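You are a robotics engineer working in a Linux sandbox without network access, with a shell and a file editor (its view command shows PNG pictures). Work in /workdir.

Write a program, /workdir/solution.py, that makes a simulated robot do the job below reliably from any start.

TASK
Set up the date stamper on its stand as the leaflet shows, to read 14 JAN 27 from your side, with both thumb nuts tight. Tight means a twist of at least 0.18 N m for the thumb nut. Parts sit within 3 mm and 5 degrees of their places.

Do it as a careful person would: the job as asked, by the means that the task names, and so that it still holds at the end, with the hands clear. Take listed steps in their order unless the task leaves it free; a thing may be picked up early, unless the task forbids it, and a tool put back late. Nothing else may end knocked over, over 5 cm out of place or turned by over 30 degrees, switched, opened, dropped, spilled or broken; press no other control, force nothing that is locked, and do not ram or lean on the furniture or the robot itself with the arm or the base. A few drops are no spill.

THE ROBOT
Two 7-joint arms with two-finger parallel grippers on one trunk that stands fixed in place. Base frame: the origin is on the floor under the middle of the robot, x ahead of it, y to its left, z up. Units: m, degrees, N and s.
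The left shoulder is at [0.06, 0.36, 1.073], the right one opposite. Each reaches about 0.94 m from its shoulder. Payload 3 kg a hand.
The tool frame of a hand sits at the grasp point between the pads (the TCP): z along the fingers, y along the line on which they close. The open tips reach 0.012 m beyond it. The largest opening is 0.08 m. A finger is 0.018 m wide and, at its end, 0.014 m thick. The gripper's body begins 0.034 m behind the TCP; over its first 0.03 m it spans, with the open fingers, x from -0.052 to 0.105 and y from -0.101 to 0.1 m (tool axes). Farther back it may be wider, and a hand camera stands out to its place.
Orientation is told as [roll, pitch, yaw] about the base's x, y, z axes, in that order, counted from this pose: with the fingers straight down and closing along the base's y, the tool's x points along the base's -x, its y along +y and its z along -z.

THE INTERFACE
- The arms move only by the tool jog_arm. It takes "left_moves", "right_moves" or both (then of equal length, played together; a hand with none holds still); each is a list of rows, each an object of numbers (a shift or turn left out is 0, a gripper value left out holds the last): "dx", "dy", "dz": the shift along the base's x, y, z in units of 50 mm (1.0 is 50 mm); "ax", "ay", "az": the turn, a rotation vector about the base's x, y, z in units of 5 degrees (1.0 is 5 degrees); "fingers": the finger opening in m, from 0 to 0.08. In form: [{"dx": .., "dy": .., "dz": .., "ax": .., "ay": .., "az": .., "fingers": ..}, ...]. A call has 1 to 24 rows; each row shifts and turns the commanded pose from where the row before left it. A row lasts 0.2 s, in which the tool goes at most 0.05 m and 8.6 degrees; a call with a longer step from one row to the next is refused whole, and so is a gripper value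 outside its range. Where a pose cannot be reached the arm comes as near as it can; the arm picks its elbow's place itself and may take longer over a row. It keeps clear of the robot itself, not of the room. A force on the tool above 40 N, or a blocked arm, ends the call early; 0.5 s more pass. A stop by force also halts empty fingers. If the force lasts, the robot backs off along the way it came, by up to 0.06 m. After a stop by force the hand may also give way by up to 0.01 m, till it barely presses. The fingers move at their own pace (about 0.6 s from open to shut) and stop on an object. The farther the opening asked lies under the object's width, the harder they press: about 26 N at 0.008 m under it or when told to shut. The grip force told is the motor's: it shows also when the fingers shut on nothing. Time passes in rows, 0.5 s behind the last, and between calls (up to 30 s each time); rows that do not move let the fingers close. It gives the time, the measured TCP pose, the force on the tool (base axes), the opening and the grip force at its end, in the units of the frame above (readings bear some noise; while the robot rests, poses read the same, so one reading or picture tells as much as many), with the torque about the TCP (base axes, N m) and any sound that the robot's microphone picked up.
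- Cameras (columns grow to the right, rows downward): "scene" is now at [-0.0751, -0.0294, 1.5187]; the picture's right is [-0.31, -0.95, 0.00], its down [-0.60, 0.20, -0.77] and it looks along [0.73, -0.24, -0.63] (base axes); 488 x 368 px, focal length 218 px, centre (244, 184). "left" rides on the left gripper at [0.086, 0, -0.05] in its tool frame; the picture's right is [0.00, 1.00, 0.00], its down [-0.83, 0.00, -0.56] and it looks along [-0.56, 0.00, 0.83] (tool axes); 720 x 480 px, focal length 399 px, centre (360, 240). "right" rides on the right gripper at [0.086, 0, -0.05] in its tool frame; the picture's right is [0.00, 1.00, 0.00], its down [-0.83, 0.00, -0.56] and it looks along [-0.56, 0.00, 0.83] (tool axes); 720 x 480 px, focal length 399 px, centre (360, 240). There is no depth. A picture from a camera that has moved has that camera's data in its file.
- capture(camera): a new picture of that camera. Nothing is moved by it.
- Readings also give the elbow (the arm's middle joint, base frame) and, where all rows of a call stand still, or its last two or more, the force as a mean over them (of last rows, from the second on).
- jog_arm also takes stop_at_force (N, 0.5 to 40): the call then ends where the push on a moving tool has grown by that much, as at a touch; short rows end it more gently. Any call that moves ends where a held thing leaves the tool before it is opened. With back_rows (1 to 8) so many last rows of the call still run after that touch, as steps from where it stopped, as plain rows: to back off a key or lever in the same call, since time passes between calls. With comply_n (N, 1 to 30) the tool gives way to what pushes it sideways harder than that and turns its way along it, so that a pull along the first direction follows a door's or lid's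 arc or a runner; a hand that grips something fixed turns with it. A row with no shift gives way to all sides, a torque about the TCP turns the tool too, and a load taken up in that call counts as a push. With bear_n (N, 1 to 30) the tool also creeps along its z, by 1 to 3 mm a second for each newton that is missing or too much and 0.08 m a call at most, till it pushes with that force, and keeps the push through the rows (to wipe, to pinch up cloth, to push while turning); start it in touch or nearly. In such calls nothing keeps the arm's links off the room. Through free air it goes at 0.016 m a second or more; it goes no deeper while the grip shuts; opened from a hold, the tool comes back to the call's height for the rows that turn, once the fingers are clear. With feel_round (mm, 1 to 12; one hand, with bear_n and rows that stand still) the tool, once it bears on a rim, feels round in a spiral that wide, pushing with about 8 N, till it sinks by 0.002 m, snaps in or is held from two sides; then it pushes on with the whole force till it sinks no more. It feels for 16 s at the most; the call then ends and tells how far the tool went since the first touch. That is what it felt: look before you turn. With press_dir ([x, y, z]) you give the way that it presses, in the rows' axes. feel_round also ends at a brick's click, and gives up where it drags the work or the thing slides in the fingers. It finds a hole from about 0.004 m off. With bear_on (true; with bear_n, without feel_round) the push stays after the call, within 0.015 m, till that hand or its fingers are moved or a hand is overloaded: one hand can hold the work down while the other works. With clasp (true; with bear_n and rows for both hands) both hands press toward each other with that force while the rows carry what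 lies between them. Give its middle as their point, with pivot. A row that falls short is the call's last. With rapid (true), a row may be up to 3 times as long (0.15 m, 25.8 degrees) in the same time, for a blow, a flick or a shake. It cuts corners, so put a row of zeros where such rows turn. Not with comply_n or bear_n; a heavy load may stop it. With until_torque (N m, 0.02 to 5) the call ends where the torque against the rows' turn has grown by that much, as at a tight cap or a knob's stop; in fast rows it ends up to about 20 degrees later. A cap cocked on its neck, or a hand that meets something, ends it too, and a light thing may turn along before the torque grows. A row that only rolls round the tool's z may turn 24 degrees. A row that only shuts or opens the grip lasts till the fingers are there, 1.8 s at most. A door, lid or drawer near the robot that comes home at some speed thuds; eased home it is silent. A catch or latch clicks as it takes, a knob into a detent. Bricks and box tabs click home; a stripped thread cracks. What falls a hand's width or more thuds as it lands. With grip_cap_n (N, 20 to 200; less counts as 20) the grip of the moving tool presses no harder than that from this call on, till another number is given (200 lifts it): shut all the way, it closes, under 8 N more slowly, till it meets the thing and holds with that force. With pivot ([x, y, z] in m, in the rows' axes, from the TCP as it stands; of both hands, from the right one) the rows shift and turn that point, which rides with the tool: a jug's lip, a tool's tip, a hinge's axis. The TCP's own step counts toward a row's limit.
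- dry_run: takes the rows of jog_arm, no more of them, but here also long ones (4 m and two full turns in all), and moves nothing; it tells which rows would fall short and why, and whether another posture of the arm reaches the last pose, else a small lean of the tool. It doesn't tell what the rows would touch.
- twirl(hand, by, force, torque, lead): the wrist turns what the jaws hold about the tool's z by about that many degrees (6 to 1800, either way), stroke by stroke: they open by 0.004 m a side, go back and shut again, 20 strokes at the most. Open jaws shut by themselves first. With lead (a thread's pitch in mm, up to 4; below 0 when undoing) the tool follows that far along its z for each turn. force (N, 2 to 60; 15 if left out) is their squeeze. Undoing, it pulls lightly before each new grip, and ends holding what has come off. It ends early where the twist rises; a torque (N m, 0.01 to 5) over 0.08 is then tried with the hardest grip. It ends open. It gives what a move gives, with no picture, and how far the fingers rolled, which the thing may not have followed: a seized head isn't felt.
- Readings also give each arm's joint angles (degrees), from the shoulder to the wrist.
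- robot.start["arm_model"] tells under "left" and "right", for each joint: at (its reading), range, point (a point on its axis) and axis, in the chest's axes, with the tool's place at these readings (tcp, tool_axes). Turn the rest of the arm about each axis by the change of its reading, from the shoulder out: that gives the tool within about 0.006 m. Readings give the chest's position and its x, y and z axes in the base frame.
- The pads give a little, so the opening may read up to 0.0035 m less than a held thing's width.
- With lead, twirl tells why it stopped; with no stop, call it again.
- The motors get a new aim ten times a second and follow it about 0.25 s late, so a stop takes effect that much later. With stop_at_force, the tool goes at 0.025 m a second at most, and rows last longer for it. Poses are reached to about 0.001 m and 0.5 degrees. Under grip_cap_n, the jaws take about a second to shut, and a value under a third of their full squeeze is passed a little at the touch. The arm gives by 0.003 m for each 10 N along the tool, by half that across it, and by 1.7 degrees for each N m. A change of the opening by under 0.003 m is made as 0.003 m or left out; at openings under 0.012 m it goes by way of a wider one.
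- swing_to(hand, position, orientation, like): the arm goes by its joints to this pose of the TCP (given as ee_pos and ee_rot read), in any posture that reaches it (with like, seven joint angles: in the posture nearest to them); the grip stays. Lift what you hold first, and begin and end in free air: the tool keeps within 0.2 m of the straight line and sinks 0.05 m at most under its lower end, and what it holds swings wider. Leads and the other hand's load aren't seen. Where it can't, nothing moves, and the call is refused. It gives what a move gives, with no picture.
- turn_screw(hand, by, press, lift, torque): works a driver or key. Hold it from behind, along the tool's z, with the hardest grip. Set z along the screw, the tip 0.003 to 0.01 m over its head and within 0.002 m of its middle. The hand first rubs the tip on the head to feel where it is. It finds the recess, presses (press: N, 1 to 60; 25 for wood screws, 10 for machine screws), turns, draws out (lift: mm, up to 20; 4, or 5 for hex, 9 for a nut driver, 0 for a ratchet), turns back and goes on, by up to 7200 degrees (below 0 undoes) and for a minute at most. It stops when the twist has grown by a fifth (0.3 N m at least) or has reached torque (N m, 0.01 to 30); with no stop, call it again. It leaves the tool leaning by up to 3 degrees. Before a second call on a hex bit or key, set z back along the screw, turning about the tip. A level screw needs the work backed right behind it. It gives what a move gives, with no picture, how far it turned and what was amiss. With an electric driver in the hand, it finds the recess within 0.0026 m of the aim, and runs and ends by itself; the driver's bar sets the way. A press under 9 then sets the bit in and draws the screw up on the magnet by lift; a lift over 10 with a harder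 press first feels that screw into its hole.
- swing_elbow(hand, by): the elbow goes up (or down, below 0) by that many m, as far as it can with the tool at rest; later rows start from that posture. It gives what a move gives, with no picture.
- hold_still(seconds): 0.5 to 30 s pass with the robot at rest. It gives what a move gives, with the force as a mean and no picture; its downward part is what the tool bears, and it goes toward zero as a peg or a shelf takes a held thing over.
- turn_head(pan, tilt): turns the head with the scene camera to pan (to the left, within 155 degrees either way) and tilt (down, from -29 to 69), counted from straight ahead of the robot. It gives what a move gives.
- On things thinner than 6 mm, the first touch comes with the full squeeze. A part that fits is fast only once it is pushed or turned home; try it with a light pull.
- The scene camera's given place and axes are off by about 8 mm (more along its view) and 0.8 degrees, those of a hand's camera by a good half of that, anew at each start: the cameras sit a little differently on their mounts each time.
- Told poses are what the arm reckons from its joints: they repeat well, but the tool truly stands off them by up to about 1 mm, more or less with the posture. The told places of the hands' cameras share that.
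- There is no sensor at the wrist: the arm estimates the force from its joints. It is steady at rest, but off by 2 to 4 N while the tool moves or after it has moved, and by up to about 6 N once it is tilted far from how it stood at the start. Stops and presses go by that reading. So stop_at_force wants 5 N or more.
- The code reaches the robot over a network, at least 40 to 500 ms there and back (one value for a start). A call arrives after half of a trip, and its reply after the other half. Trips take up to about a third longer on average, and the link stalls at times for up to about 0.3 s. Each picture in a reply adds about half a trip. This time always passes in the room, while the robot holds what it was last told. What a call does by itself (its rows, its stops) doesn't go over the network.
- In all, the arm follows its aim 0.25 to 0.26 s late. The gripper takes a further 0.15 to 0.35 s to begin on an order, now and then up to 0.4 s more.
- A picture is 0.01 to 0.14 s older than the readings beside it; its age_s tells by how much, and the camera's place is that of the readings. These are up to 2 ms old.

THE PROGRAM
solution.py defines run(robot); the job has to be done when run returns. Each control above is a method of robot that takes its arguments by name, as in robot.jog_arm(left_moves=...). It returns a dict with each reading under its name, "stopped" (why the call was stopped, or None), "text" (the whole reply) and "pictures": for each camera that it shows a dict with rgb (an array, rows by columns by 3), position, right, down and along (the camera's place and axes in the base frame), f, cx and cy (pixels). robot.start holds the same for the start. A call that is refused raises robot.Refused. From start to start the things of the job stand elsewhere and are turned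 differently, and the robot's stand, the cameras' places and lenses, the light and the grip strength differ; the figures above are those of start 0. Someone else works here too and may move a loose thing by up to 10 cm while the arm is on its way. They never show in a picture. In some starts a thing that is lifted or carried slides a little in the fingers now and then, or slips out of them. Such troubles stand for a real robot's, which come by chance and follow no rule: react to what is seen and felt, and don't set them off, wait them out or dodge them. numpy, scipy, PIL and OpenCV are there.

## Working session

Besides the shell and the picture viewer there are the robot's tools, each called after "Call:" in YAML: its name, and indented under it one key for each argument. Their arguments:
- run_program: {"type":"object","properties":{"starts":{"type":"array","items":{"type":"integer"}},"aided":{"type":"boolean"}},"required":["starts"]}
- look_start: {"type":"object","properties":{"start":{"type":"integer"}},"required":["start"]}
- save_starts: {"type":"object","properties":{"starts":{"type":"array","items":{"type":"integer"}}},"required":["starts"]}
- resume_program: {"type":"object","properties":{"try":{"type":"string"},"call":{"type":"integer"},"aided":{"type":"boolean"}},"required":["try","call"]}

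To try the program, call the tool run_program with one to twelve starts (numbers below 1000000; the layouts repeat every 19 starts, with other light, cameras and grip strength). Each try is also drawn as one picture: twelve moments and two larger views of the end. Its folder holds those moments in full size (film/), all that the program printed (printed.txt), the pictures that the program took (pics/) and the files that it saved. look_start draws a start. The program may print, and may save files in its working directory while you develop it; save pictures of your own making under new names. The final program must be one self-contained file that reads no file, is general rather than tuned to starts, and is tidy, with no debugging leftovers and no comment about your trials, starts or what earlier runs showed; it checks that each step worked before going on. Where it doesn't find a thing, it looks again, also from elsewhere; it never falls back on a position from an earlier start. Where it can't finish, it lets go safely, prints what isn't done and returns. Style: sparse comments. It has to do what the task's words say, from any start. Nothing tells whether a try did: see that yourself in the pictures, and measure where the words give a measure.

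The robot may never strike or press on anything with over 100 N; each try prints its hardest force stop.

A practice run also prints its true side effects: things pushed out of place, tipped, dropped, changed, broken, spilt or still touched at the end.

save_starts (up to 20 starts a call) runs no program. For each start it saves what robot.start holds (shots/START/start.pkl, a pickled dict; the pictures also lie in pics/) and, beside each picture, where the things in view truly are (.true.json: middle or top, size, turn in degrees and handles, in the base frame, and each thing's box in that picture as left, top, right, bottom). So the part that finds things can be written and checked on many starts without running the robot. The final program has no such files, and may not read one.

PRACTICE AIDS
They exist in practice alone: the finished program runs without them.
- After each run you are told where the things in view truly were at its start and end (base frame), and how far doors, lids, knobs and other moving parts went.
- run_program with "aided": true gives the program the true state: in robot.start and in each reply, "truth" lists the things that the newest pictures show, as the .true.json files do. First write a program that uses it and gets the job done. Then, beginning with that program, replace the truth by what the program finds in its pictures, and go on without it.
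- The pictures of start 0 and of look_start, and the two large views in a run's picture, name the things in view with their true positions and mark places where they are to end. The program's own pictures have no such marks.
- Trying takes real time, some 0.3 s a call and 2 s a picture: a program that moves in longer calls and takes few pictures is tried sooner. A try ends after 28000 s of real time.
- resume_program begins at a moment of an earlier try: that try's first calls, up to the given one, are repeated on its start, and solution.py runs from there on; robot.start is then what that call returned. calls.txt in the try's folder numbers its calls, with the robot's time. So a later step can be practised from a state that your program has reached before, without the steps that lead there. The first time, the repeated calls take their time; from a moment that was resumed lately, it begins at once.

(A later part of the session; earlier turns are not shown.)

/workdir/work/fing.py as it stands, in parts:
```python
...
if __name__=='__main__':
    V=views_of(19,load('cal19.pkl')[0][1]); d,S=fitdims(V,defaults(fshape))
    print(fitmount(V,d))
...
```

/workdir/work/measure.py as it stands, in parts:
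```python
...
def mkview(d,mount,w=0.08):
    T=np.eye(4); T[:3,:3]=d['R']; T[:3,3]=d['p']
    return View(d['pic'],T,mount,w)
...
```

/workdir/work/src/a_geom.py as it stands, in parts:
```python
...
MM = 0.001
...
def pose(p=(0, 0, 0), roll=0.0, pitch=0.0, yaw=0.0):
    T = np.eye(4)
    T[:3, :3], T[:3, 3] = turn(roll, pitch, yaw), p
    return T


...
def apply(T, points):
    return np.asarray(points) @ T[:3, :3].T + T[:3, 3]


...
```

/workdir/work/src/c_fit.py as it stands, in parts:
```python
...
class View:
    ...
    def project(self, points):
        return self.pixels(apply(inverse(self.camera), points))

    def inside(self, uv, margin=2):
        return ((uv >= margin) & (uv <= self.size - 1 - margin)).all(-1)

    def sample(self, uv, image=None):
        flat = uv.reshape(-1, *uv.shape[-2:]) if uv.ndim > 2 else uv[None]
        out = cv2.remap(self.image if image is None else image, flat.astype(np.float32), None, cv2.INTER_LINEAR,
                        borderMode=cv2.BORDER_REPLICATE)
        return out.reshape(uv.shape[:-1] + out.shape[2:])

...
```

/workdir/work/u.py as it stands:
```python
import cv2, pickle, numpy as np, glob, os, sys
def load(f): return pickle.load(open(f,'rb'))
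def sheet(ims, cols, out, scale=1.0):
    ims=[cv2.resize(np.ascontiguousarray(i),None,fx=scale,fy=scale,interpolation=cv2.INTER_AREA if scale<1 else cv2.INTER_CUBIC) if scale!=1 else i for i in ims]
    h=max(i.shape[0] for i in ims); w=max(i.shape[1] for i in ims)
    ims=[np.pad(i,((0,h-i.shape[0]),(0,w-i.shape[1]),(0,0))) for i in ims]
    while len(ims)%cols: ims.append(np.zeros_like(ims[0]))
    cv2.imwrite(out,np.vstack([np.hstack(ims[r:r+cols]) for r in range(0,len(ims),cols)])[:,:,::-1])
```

Call:
run_program:
  starts: [2,4,12,13,16,17]
  aided: true

```text
start 2: the program ran to its end; ended at 47 s after 34 calls; force stops 0; side effects: none; picture: runs/008_start2/film.png
truly, at the start (base frame, m): stamp stand middle [0.771, -0.296, 0.747], turned -90.0 degrees; type frame middle [0.578, -0.24, 0.752], turned -95.0 degrees; month block middle [0.868, -0.036, 0.745], turned -104.0 degrees; day block middle [0.65, -0.301, 0.745], turned 41.0 degrees; year block middle [0.768, 0.061, 0.745], turned 70.0 degrees; stamp handle middle [0.772, -0.541, 0.757], turned -98.0 degrees; thumb nut middle [0.592, -0.426, 0.736], turned 70.0 degrees; thumb nut middle [0.615, -0.578, 0.736], turned -44.0 degrees; pressing arm middle [0.625, 0.196, 0.751], turned -90.0 degrees; year block middle [0.672, -0.04, 0.753], turned -90.0 degrees; timer knob middle [0.74, 0.12, 0.738], turned -55.0 degrees; hinge pin middle [0.749, 0.21, 0.755], turned -90.0 degrees; pin rest middle [0.749, 0.21, 0.743], turned -90.0 degrees; month block middle [0.727, -0.095, 0.753], turned -90.0 degrees; type board middle [0.7, -0.095, 0.734], turned -90.0 degrees; day block middle [0.672, -0.15, 0.753], turned -90.0 degrees
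truly, at the end (base frame, m): stamp stand middle [0.771, -0.296, 0.747], turned -90.0 degrees; type frame middle [0.578, -0.24, 0.752], turned -95.0 degrees; month block middle [0.868, -0.036, 0.745], turned -104.0 degrees; day block middle [0.65, -0.301, 0.745], turned 41.0 degrees; year block middle [0.768, 0.061, 0.745], turned 70.0 degrees; stamp handle middle [0.772, -0.541, 0.757], turned -98.0 degrees; thumb nut middle [0.592, -0.426, 0.736], turned 70.0 degrees; day block middle [0.672, -0.15, 0.753], turned -90.0 degrees; month block middle [0.727, -0.095, 0.753], turned -90.0 degrees; type board middle [0.7, -0.095, 0.734], turned -90.0 degrees; leaflet middle [0.934, -0.31, 0.863], turned -90.0 degrees; year block middle [0.672, -0.04, 0.753], turned -90.0 degrees; heating strip middle [0.62, 0.455, 0.748], turned -90.0 degrees; strip rest middle [0.62, 0.455, 0.738], turned -90.0 degrees; timer knob middle [0.74, 0.12, 0.738], turned -55.0 degrees

start 4: the program ran to its end; ended at 52 s after 34 calls; force stops 0; side effects: none; picture: runs/008_start4/film.png
truly, at the start (base frame, m): stamp stand middle [0.734, -0.314, 0.747], turned -102.0 degrees; type frame middle [0.625, -0.305, 0.752], turned -90.0 degrees; month block middle [0.794, -0.189, 0.745], turned -23.0 degrees; day block middle [0.598, -0.11, 0.745], turned -41.0 degrees; year block middle [0.788, 0.026, 0.745], turned 49.0 degrees; stamp handle middle [0.733, -0.556, 0.757], turned -125.0 degrees; thumb nut middle [0.572, -0.294, 0.736], turned 39.0 degrees; thumb nut middle [0.711, -0.448, 0.736], turned -56.0 degrees; pressing arm middle [0.625, 0.196, 0.751], turned -90.0 degrees; year block middle [0.672, -0.04, 0.753], turned -90.0 degrees; day block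 middle [0.672, -0.15, 0.753], turned -90.0 degrees; timer knob middle [0.74, 0.12, 0.738], turned -55.0 degrees; type board middle [0.7, -0.095, 0.734], turned -90.0 degrees; month block middle [0.727, -0.095, 0.753], turned -90.0 degrees; hinge pin middle [0.749, 0.21, 0.755], turned -90.0 degrees; pin rest middle [0.749, 0.21, 0.743], turned -90.0 degrees
truly, at the end (base frame, m): stamp stand middle [0.734, -0.314, 0.747], turned -102.0 degrees; type frame middle [0.625, -0.305, 0.752], turned -90.0 degrees; month block middle [0.794, -0.189, 0.745], turned -23.0 degrees; day block middle [0.598, -0.11, 0.745], turned -41.0 degrees; year block middle [0.788, 0.026, 0.745], turned 49.0 degrees; stamp handle middle [0.733, -0.556, 0.757], turned -125.0 degrees; thumb nut middle [0.572, -0.294, 0.736], turned 39.0 degrees; day block middle [0.672, -0.15, 0.753], turned -90.0 degrees; month block middle [0.727, -0.095, 0.753], turned -90.0 degrees; type board middle [0.7, -0.095, 0.734], turned -90.0 degrees; leaflet middle [0.92, -0.253, 0.863], turned -88.0 degrees; year block middle [0.672, -0.04, 0.753], turned -90.0 degrees; heating strip middle [0.62, 0.455, 0.748], turned -90.0 degrees; strip rest middle [0.62, 0.455, 0.738], turned -90.0 degrees; timer knob middle [0.74, 0.12, 0.738], turned -55.0 degrees

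start 12: the program ran to its end; ended at 44 s after 34 calls; force stops 0; side effects: none; picture: runs/008_start12/film.png
truly, at the start (base frame, m): stamp stand middle [0.82, -0.373, 0.747], turned -84.0 degrees; type frame middle [0.684, -0.413, 0.752], turned -86.0 degrees; month block middle [0.742, -0.384, 0.745], turned 85.0 degrees; day block middle [0.677, -0.307, 0.745], turned -145.0 degrees; year block middle [0.643, -0.103, 0.745], turned -58.0 degrees; stamp handle middle [0.687, -0.694, 0.757], turned 97.0 degrees; thumb nut middle [0.733, -0.272, 0.736], turned -170.0 degrees; thumb nut middle [0.628, -0.522, 0.736], turned -159.0 degrees; year block middle [0.722, -0.09, 0.753], turned -90.0 degrees; pressing arm middle [0.675, 0.146, 0.751], turned -90.0 degrees; month block middle [0.777, -0.145, 0.753], turned -90.0 degrees; day block middle [0.722, -0.2, 0.753], turned -90.0 degrees; type board middle [0.75, -0.145, 0.734], turned -90.0 degrees; timer knob middle [0.79, 0.07, 0.738], turned -55.0 degrees; hinge pin middle [0.799, 0.16, 0.755], turned -90.0 degrees; pin rest middle [0.799, 0.16, 0.743], turned -90.0 degrees
truly, at the end (base frame, m): stamp stand middle [0.82, -0.373, 0.747], turned -84.0 degrees; type frame middle [0.684, -0.413, 0.752], turned -86.0 degrees; month block middle [0.742, -0.384, 0.745], turned 85.0 degrees; day block middle [0.677, -0.307, 0.745], turned -145.0 degrees; year block middle [0.643, -0.103, 0.745], turned -58.0 degrees; stamp handle middle [0.687, -0.694, 0.757], turned 97.0 degrees; thumb nut middle [0.733, -0.272, 0.736], turned -170.0 degrees; day block middle [0.722, -0.2, 0.753], turned -90.0 degrees; type board middle [0.75, -0.145, 0.734], turned -90.0 degrees; month block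 middle [0.777, -0.145, 0.753], turned -90.0 degrees; year block middle [0.722, -0.09, 0.753], turned -90.0 degrees; leaflet middle [0.984, -0.36, 0.863], turned -90.0 degrees; timer knob middle [0.79, 0.07, 0.738], turned -55.0 degrees; heating strip middle [0.67, 0.405, 0.748], turned -90.0 degrees

start 13: the program ran to its end; ended at 43 s after 34 calls; force stops 0; side effects: none; picture: runs/008_start13/film.png
truly, at the start (base frame, m): stamp stand middle [0.673, -0.345, 0.747], turned -82.0 degrees; type frame middle [0.735, -0.584, 0.752], turned 149.0 degrees; month block middle [0.789, -0.225, 0.745], turned -101.0 degrees; day block middle [0.819, 0.001, 0.745], turned -151.0 degrees; year block middle [0.823, -0.121, 0.745], turned -142.0 degrees; stamp handle middle [0.765, -0.401, 0.757], turned -96.0 degrees; thumb nut middle [0.588, -0.256, 0.736], turned -93.0 degrees; thumb nut middle [0.696, -0.696, 0.736], turned -37.0 degrees; pressing arm middle [0.625, 0.146, 0.751], turned -90.0 degrees; year block middle [0.672, -0.09, 0.753], turned -90.0 degrees; timer knob middle [0.74, 0.07, 0.738], turned -55.0 degrees; hinge pin middle [0.749, 0.16, 0.755], turned -90.0 degrees; day block middle [0.672, -0.2, 0.753], turned -90.0 degrees; pin rest middle [0.749, 0.16, 0.743], turned -90.0 degrees; type board middle [0.7, -0.145, 0.734], turned -90.0 degrees; month block middle [0.727, -0.145, 0.753], turned -90.0 degrees
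truly, at the end (base frame, m): stamp stand middle [0.673, -0.345, 0.747], turned -82.0 degrees; type frame middle [0.735, -0.584, 0.752], turned 149.0 degrees; month block middle [0.789, -0.225, 0.745], turned -101.0 degrees; day block middle [0.819, 0.001, 0.745], turned -151.0 degrees; year block middle [0.823, -0.121, 0.745], turned -142.0 degrees; stamp handle middle [0.765, -0.401, 0.757], turned -96.0 degrees; thumb nut middle [0.588, -0.256, 0.736], turned -93.0 degrees; day block middle [0.672, -0.2, 0.753], turned -90.0 degrees; month block middle [0.727, -0.145, 0.753], turned -90.0 degrees; type board middle [0.7, -0.145, 0.734], turned -90.0 degrees; year block middle [0.672, -0.09, 0.753], turned -90.0 degrees; leaflet middle [0.934, -0.375, 0.863], turned -89.0 degrees; timer knob middle [0.74, 0.07, 0.738], turned -55.0 degrees; heating strip middle [0.62, 0.405, 0.748], turned -90.0 degrees; strip rest middle [0.62, 0.405, 0.738], turned -90.0 degrees

start 16: the program ran to its end; ended at 46 s after 34 calls; force stops 0; side effects: none; picture: runs/008_start16/film.png
truly, at the start (base frame, m): stamp stand middle [0.751, -0.354, 0.747], turned -87.0 degrees; type frame middle [0.64, -0.333, 0.752], turned 114.0 degrees; month block middle [0.713, 0.037, 0.753], turned 99.0 degrees; day block middle [0.747, -0.159, 0.745], turned 179.0 degrees; year block middle [0.69, -0.176, 0.745], turned -54.0 degrees; stamp handle middle [0.913, -0.577, 0.757], turned -118.0 degrees; thumb nut middle [0.625, -0.476, 0.736], turned -84.0 degrees; thumb nut middle [0.708, -0.523, 0.736], turned -63.0 degrees; year block middle [0.665, 0.003, 0.753], turned -82.0 degrees; month block middle [0.727, -0.043, 0.753], turned -82.0 degrees; day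 block middle [0.681, -0.106, 0.753], turned -82.0 degrees; type board middle [0.7, -0.047, 0.734], turned -82.0 degrees; timer knob middle [0.74, 0.12, 0.738], turned -55.0 degrees; pressing arm middle [0.625, 0.196, 0.751], turned -90.0 degrees; hinge pin middle [0.749, 0.21, 0.755], turned -90.0 degrees; pin rest middle [0.749, 0.21, 0.743], turned -90.0 degrees
truly, at the end (base frame, m): stamp stand middle [0.751, -0.354, 0.747], turned -87.0 degrees; type frame middle [0.64, -0.333, 0.752], turned 114.0 degrees; month block middle [0.713, 0.037, 0.753], turned 99.0 degrees; day block middle [0.747, -0.159, 0.745], turned 179.0 degrees; year block middle [0.69, -0.176, 0.745], turned -54.0 degrees; stamp handle middle [0.913, -0.577, 0.757], turned -118.0 degrees; day block middle [0.681, -0.106, 0.753], turned -82.0 degrees; leaflet middle [0.918, -0.275, 0.863], turned -92.0 degrees; type board middle [0.7, -0.047, 0.734], turned -82.0 degrees; month block middle [0.727, -0.043, 0.753], turned -82.0 degrees; year block middle [0.665, 0.003, 0.753], turned -82.0 degrees; heating strip middle [0.62, 0.455, 0.748], turned -90.0 degrees; strip rest middle [0.62, 0.455, 0.738], turned -90.0 degrees; timer knob middle [0.74, 0.12, 0.738], turned -55.0 degrees

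start 17: the program ran to its end; ended at 44 s after 34 calls; force stops 0; side effects: none; picture: runs/008_start17/film.png
truly, at the start (base frame, m): stamp stand middle [0.673, -0.436, 0.747], turned 83.0 degrees; type frame middle [0.589, -0.185, 0.752], turned 76.0 degrees; month block middle [0.84, -0.006, 0.745], turned -70.0 degrees; day block middle [0.595, -0.019, 0.745], turned -55.0 degrees; year block middle [0.703, -0.263, 0.745], turned 17.0 degrees; stamp handle middle [0.84, -0.553, 0.757], turned -6.0 degrees; thumb nut middle [0.589, -0.506, 0.736], turned 154.0 degrees; thumb nut middle [0.692, -0.653, 0.736], turned -111.0 degrees; year block middle [0.672, -0.04, 0.753], turned -90.0 degrees; pressing arm middle [0.625, 0.196, 0.751], turned -90.0 degrees; day block middle [0.672, -0.15, 0.753], turned -90.0 degrees; month block middle [0.727, -0.095, 0.753], turned -90.0 degrees; type board middle [0.7, -0.095, 0.734], turned -90.0 degrees; timer knob middle [0.74, 0.12, 0.738], turned -55.0 degrees; hinge pin middle [0.749, 0.21, 0.755], turned -90.0 degrees; pin rest middle [0.749, 0.21, 0.743], turned -90.0 degrees
truly, at the end (base frame, m): stamp stand middle [0.673, -0.436, 0.747], turned 83.0 degrees; type frame middle [0.589, -0.185, 0.752], turned 76.0 degrees; month block middle [0.84, -0.006, 0.745], turned -70.0 degrees; day block middle [0.595, -0.019, 0.745], turned -55.0 degrees; year block middle [0.703, -0.263, 0.745], turned 17.0 degrees; stamp handle middle [0.84, -0.553, 0.757], turned -6.0 degrees; day block middle [0.672, -0.15, 0.753], turned -90.0 degrees; leaflet middle [0.895, -0.287, 0.863], turned -90.0 degrees; month block middle [0.727, -0.095, 0.753], turned -90.0 degrees; type board middle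 [0.7, -0.095, 0.734], turned -90.0 degrees; year block middle [0.672, -0.04, 0.753], turned -90.0 degrees; heating strip middle [0.62, 0.455, 0.748], turned -90.0 degrees; strip rest middle [0.62, 0.455, 0.738], turned -90.0 degrees; timer knob middle [0.74, 0.12, 0.738], turned -55.0 degrees
```

```bash
cd /workdir/work; python3 -c "
from u import *
g=lambda s,k:load(f'../runs/008_start{s}/v{k:02d}.pkl')['pic']['rgb'][::-1,::-1]
sheet([g(4,k) for k in (1,2,3,4,5,7)],2,'v0.png')
d=load('../runs/008_start4/v05.pkl'); print([t for t in d['truth'] if t['name']=='leaflet'])
"
```

```text
[{'name': 'leaflet', 'centre': [0.92, -0.253, 0.863], 'size': [0.42, 0.193, 0.265], 'yaw': -88.0, 'tilt': 0, 'foot_top_z': [0.73, 0.995]}]
```

View /workdir/work/v0.png

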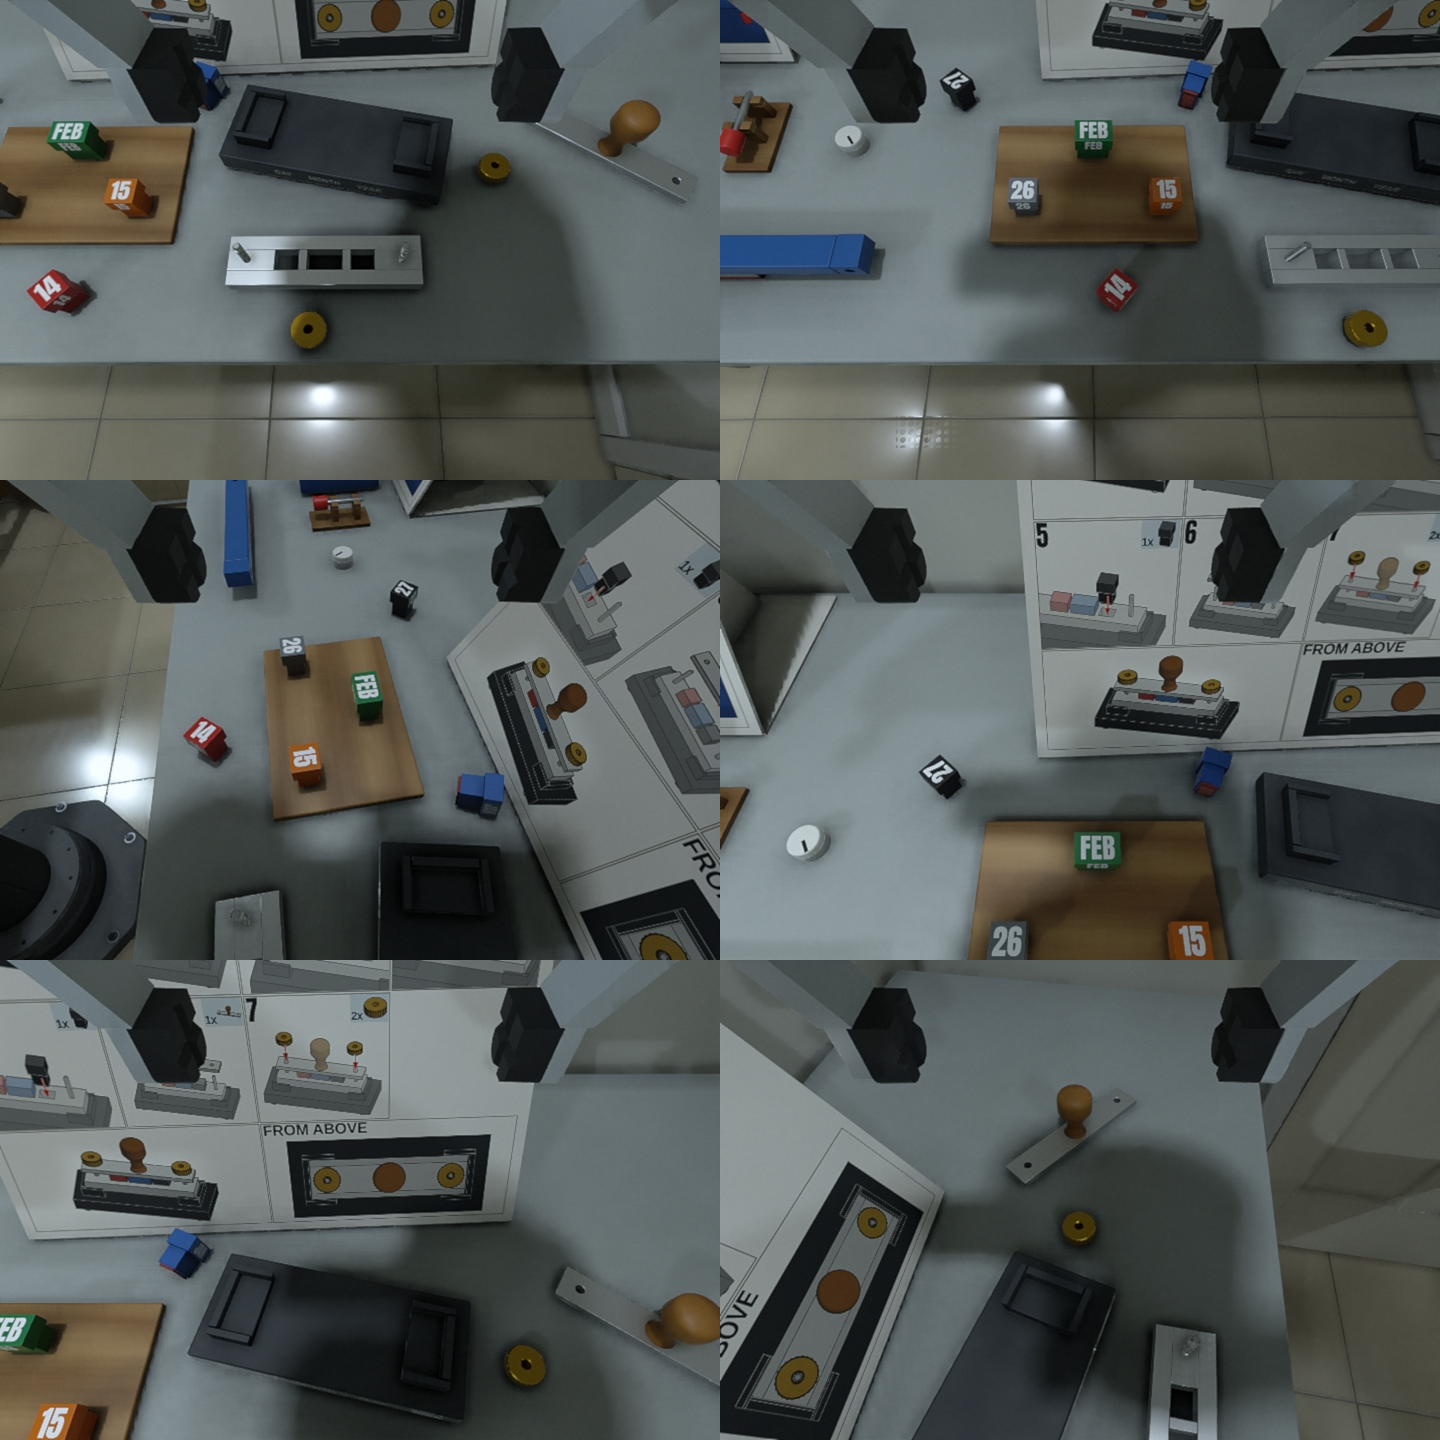

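```bash
cd /workdir/work; cat > t1.py <<'EOF'
from measure import *
m=load('cal19.pkl')[0][1]
V=[mkview(load(f'../runs/005_start19/v{k:02d}.pkl'),m) for k in range(20)]
from scipy.optimize import minimize
gx,gy=np.meshgrid(np.arange(-230,230,1.),np.arange(340,-20,-1.))
P=np.stack([gx,gy,0*gx],-1)*MM
def ims(x):
    T=pose((0.924-0.0965+x[0]*MM,-0.278,0.734),roll=55+x[1],yaw=-91+x[2]); W=apply(T,P); out=[]
    for v in [V[i] for i in (1,2,8,9,12,14,15)]:
        uv=v.project(W); ok=v.inside(uv)&~((uv[...,1]>345)&(abs(uv[...,0]-380)>120)); out.append((v.sample(uv),ok))
    return out
def cost(x):
    o=ims(x); G=np.array([cv2.GaussianBlur(a.mean(2),(0,0),1.5)-cv2.GaussianBlur(a.mean(2),(0,0),6) for a,_ in o]); K=np.array([k for _,k in o])
    mean=(G*K).sum(0)/np.maximum(K.sum(0),1); return (abs(G-mean)*K)[:,20:340,20:440].sum()/K.sum()
r=minimize(cost,[0,0,0],method='Nelder-Mead',options=dict(initial_simplex=np.r_[[[0,0,0]],np.diag([3,2,1])],maxfev=90)); print(r.x)
o=ims(r.x); A=sum(a*k[...,None] for a,k in o)/np.maximum(sum(k*1 for _,k in o),1)[...,None]
im=cv2.resize(A.clip(0,255).astype(np.uint8),None,fx=2,fy=2,interpolation=cv2.INTER_CUBIC)
for x in range(-200,201,50): cv2.putText(im,str(x),((x+230)*2-10,715),0,0.4,(255,0,0)); cv2.line(im,((x+230)*2,690),((x+230)*2,702),(255,0,0))
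for y in range(0,331,25): cv2.putText(im,str(y),(0,(340-y)*2+4),0,0.4,(255,0,0)); cv2.line(im,(26,(340-y)*2),(36,(340-y)*2),(255,0,0))
sheet([im],1,'v0.png')
EOF
python3 t1.py
```

```text
[-0.67  5.65  0.03]
```

View /workdir/work/v0.png

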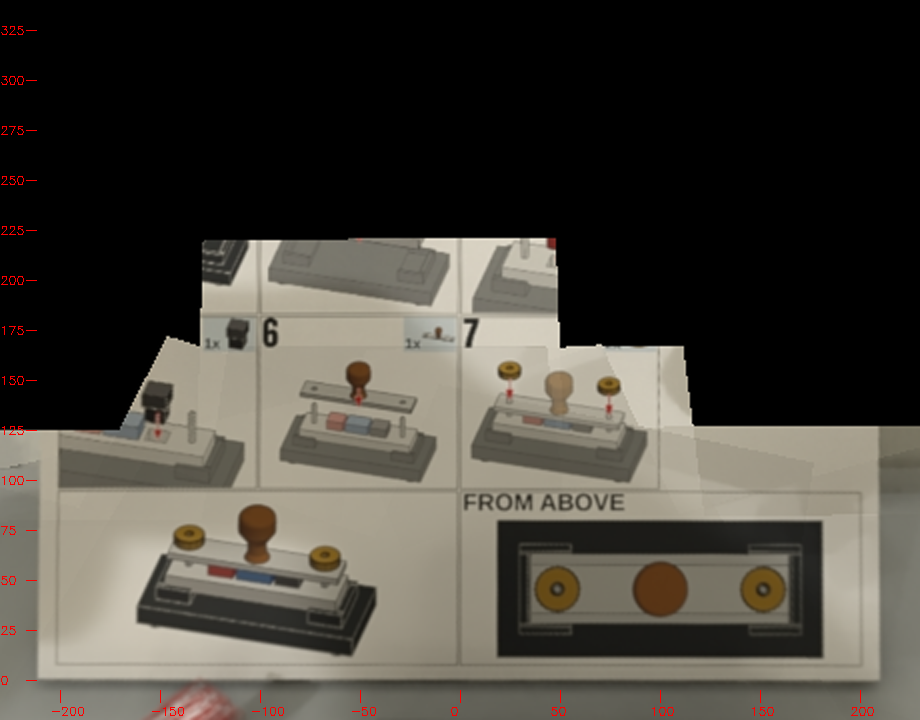

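```bash
cd /workdir; ls; ls work work/src runs; cat work/src/a_geom.py
```

```text
pics
runs
shots
solution.py
start0
work
runs:
002_start0
003_start17
004_start0
004_start19
005_start19
006_start19
007_start19
008_start12
008_start13
008_start16
008_start17
008_start2
008_start4

work:
ba.py
base.py
cal19.pkl
fing.py
layouts.txt
measure.py
scenes.png
src
t1.py
u.py
v0.png
v1.png
v2.png

work/src:
a_geom.py
c_fit.py
"""Assembles the date stamper on its stand so that it reads 14 JAN 27 from the robot's side."""
import itertools

import cv2
import numpy as np
from scipy import ndimage
from scipy.spatial.transform import Rotation

MM = 0.001
UP = np.array([0.0, 0.0, 1.0])


# ---------------------------------------------------------------- poses

def turn(roll=0.0, pitch=0.0, yaw=0.0):
    a, b, c = np.radians([roll, pitch, yaw])
    ca, sa, cb, sb, cc, sc = np.cos(a), np.sin(a), np.cos(b), np.sin(b), np.cos(c), np.sin(c)
    return np.array([[cc * cb, cc * sb * sa - sc * ca, cc * sb * ca + sc * sa],
                     [sc * cb, sc * sb * sa + cc * ca, sc * sb * ca - cc * sa],
                     [-sb, cb * sa, cb * ca]])


def pose(p=(0, 0, 0), roll=0.0, pitch=0.0, yaw=0.0):
    T = np.eye(4)
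    T[:3, :3], T[:3, 3] = turn(roll, pitch, yaw), p
    return T


def inverse(T):
    out = np.eye(4)
    out[:3, :3], out[:3, 3] = T[:3, :3].T, -T[:3, :3].T @ T[:3, 3]
    return out


def apply(T, points):
    return np.asarray(points) @ T[:3, :3].T + T[:3, 3]


def shifted(T, by):
    out = T.copy()
    out[:3, 3] += by
    return out


def nudged(T, x, about=(0, 0, 0)):
    """T shifted by x[:3] mm and turned by x[3:] degrees about its own point `about`."""
    out = np.eye(4)
    out[:3, :3] = turn(*x[3:6]) @ T[:3, :3]
    out[:3, 3] = apply(T, about) + np.asarray(x[:3]) * MM - out[:3, :3] @ about
    return out


def wrap(angle, period=360.0):
    return (angle + period / 2) % period - period / 2


def heading(v):
    return np.degrees(np.arctan2(v[1], v[0]))


def tilt_of(T):
    return np.degrees(np.arccos(np.clip(T[2, 2], -1, 1)))


def angle_between(A, B):
    return np.degrees(np.arccos(np.clip((np.trace(A[:3, :3].T @ B[:3, :3]) - 1) / 2, -1, 1)))


def unit(v):
    return v / np.maximum(np.linalg.norm(v, axis=-1, keepdims=True), 1e-12)


# ---------------------------------------------------------------- shapes

def spread(a, b, step, ends=False):
    n = max(2, int(round(np.linalg.norm(np.subtract(b, a)) / step + 0.123)))
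    s = np.linspace(0, 1, n + 1) if ends else (np.arange(n) + 0.5) / n
    return np.asarray(a) + np.multiply.outer(s, np.subtract(b, a))


class Shape:
    """Boxes (x0, x1, y0, y1, z0, z1), turned solids (x, y, [(r, z), ...]) and marks on them, given in mm."""

    def __init__(self, boxes=(), lathes=(), rings=(), lines=(), step=2.0, plain=()):
        self.boxes = np.array([*boxes, *plain], float).reshape(-1, 3, 2) * MM
        self.cones = np.array([(x, y, *a, *b) for x, y, outline in lathes
                               for a, b in zip(outline, outline[1:])], float).reshape(-1, 6) * MM
        step *= MM
        edges = [self._box_edges(box, step) for box in self.boxes[:len(boxes)]]
        for a, b in np.array(lines, float).reshape(-1, 2, 3) * MM:
            points = spread(a, b, step)
            edges.append(np.c_[points, np.tile(unit(b - a), (len(points), 1))])
        for x, y, z, r in np.array(rings, float).reshape(-1, 4) * MM:
            a = spread(0, 2 * np.pi, min(0.35, step / r))
            c, s = np.cos(a), np.sin(a)
            edges.append(np.c_[x + r * c, y + r * s, z + 0 * a, -s, c, 0 * a])
        self.edges = np.vstack(edges + [np.zeros((0, 6))])
        self.flanks = np.array([(x, y, *rz, (r0 - r1) / (z1 - z0)) for x, y, r0, z0, r1, z1 in self.cones
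                                for rz in spread((r0, z0), (r1, z1), step)]).reshape(-1, 5)
        self.planes = np.array([self._box_planes(b) for b in self.boxes] + [self._cone_planes(c) for c in self.cones])
        self.skin = self._skin(0.004)
        self.middle = (self.skin.min(0) + self.skin.max(0)) / 2
        self.radius = np.linalg.norm(self.skin - self.middle, axis=1).max()

    def _box_edges(self, box, step):
        found = []
        for axis, i, j in itertools.product(range(3), (0, 1), (0, 1)):
            u, v = (axis + 1) % 3, (axis + 2) % 3
            ends = np.zeros((2, 3))
            ends[:, axis], ends[:, u], ends[:, v] = box[axis], box[u, i], box[v, j]
            points = spread(*ends, step)
            filled = 0
            for du, dv in itertools.product((-0.2 * MM, 0.2 * MM), repeat=2):
                q = (points + du * np.eye(3)[u] + dv * np.eye(3)[v])[:, None]
                filled = filled + ((q > self.boxes[..., 0]) & (q < self.boxes[..., 1])).all(2).any(1)
            points = points[filled % 2 == 1]
            found.append(np.c_[points, np.tile(np.eye(3)[axis], (len(points), 1))])
        return np.vstack(found)

    @staticmethod
    def _box_planes(box):
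        planes = np.r_[np.c_[-np.eye(3), box[:, 0]], np.c_[np.eye(3), -box[:, 1]]]
        return np.r_[planes, planes]

    @staticmethod
    def _cone_planes(cone):
        x, y, r0, z0, r1, z1 = cone
        a = np.arange(10) * np.pi / 5
        slope = 0.94 * (r0 - r1) / (z1 - z0)
        sides = np.c_[np.cos(a), np.sin(a), slope + 0 * a, -np.cos(a) * x - np.sin(a) * y - 0.94 * r0 - slope * z0]
        return np.r_[sides, [[0, 0, -1, z0], [0, 0, 1, -z1]]]

    def _skin(self, step):
        points = []
        for box in self.boxes:
            grid = np.stack(np.meshgrid(*[spread(a, b, step, ends=True) for a, b in box]), -1).reshape(-1, 3)
            points.append(grid[np.isclose(grid[..., None], box).any((1, 2))])
        for x, y, r0, z0, r1, z1 in self.cones:
            for r, z in spread((r0, z0), (r1, z1), step, ends=True):
                a = np.arange(16) * np.pi / 8
                points.append(np.c_[x + r * np.cos(a), y + r * np.sin(a), z + 0 * a])
                points.append([[x, y, z]])
        return np.vstack(points)

    def outline(self, eye):
        """Points and directions of all edges, with the turned solids' contours as seen from eye."""
        x, y, r, z, slope = self.flanks.T
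        cosine = (r + slope * (z - eye[2])) / np.maximum(np.hypot(eye[0] - x, eye[1] - y), 1e-6)
        parts = [self.edges]
        for side in (-1, 1):
            a = np.arctan2(eye[1] - y, eye[0] - x) + side * np.arccos(np.clip(cosine, -1, 1))
            points = np.c_[x + r * np.cos(a), y + r * np.sin(a), z]
            along = unit(np.cross(np.c_[np.cos(a), np.sin(a), slope], points - eye))
            parts.append(np.c_[points, along][abs(cosine) < 1])
        return np.vstack(parts)

    def hides(self, points, eye):
        """Which of the points this shape hides from eye, both in its own frame."""
        at_point = np.einsum('spk,nk->nsp', self.planes[..., :3], points, optimize=True) + self.planes[..., 3] + 0.06 * MM
        at_eye = self.planes[..., :3] @ eye + self.planes[..., 3] + 0.06 * MM
        cross = at_point / (at_point - at_eye + 1e-15)
        enter = np.where(at_point > 0, np.where(at_eye > 0, 2.0, cross), 0.0).max(2)
        leave = np.where(at_eye > 0, cross, 1.0).min(2)
        return (enter < leave).any(1)

    def distance(self, points):
        """Rough distance of points, given in the shape's frame, from it."""
        return (np.einsum('spk,nk->nsp', self.planes[..., :3], points, optimize=True) + self.planes[..., 3]).max(2).min(1)
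```

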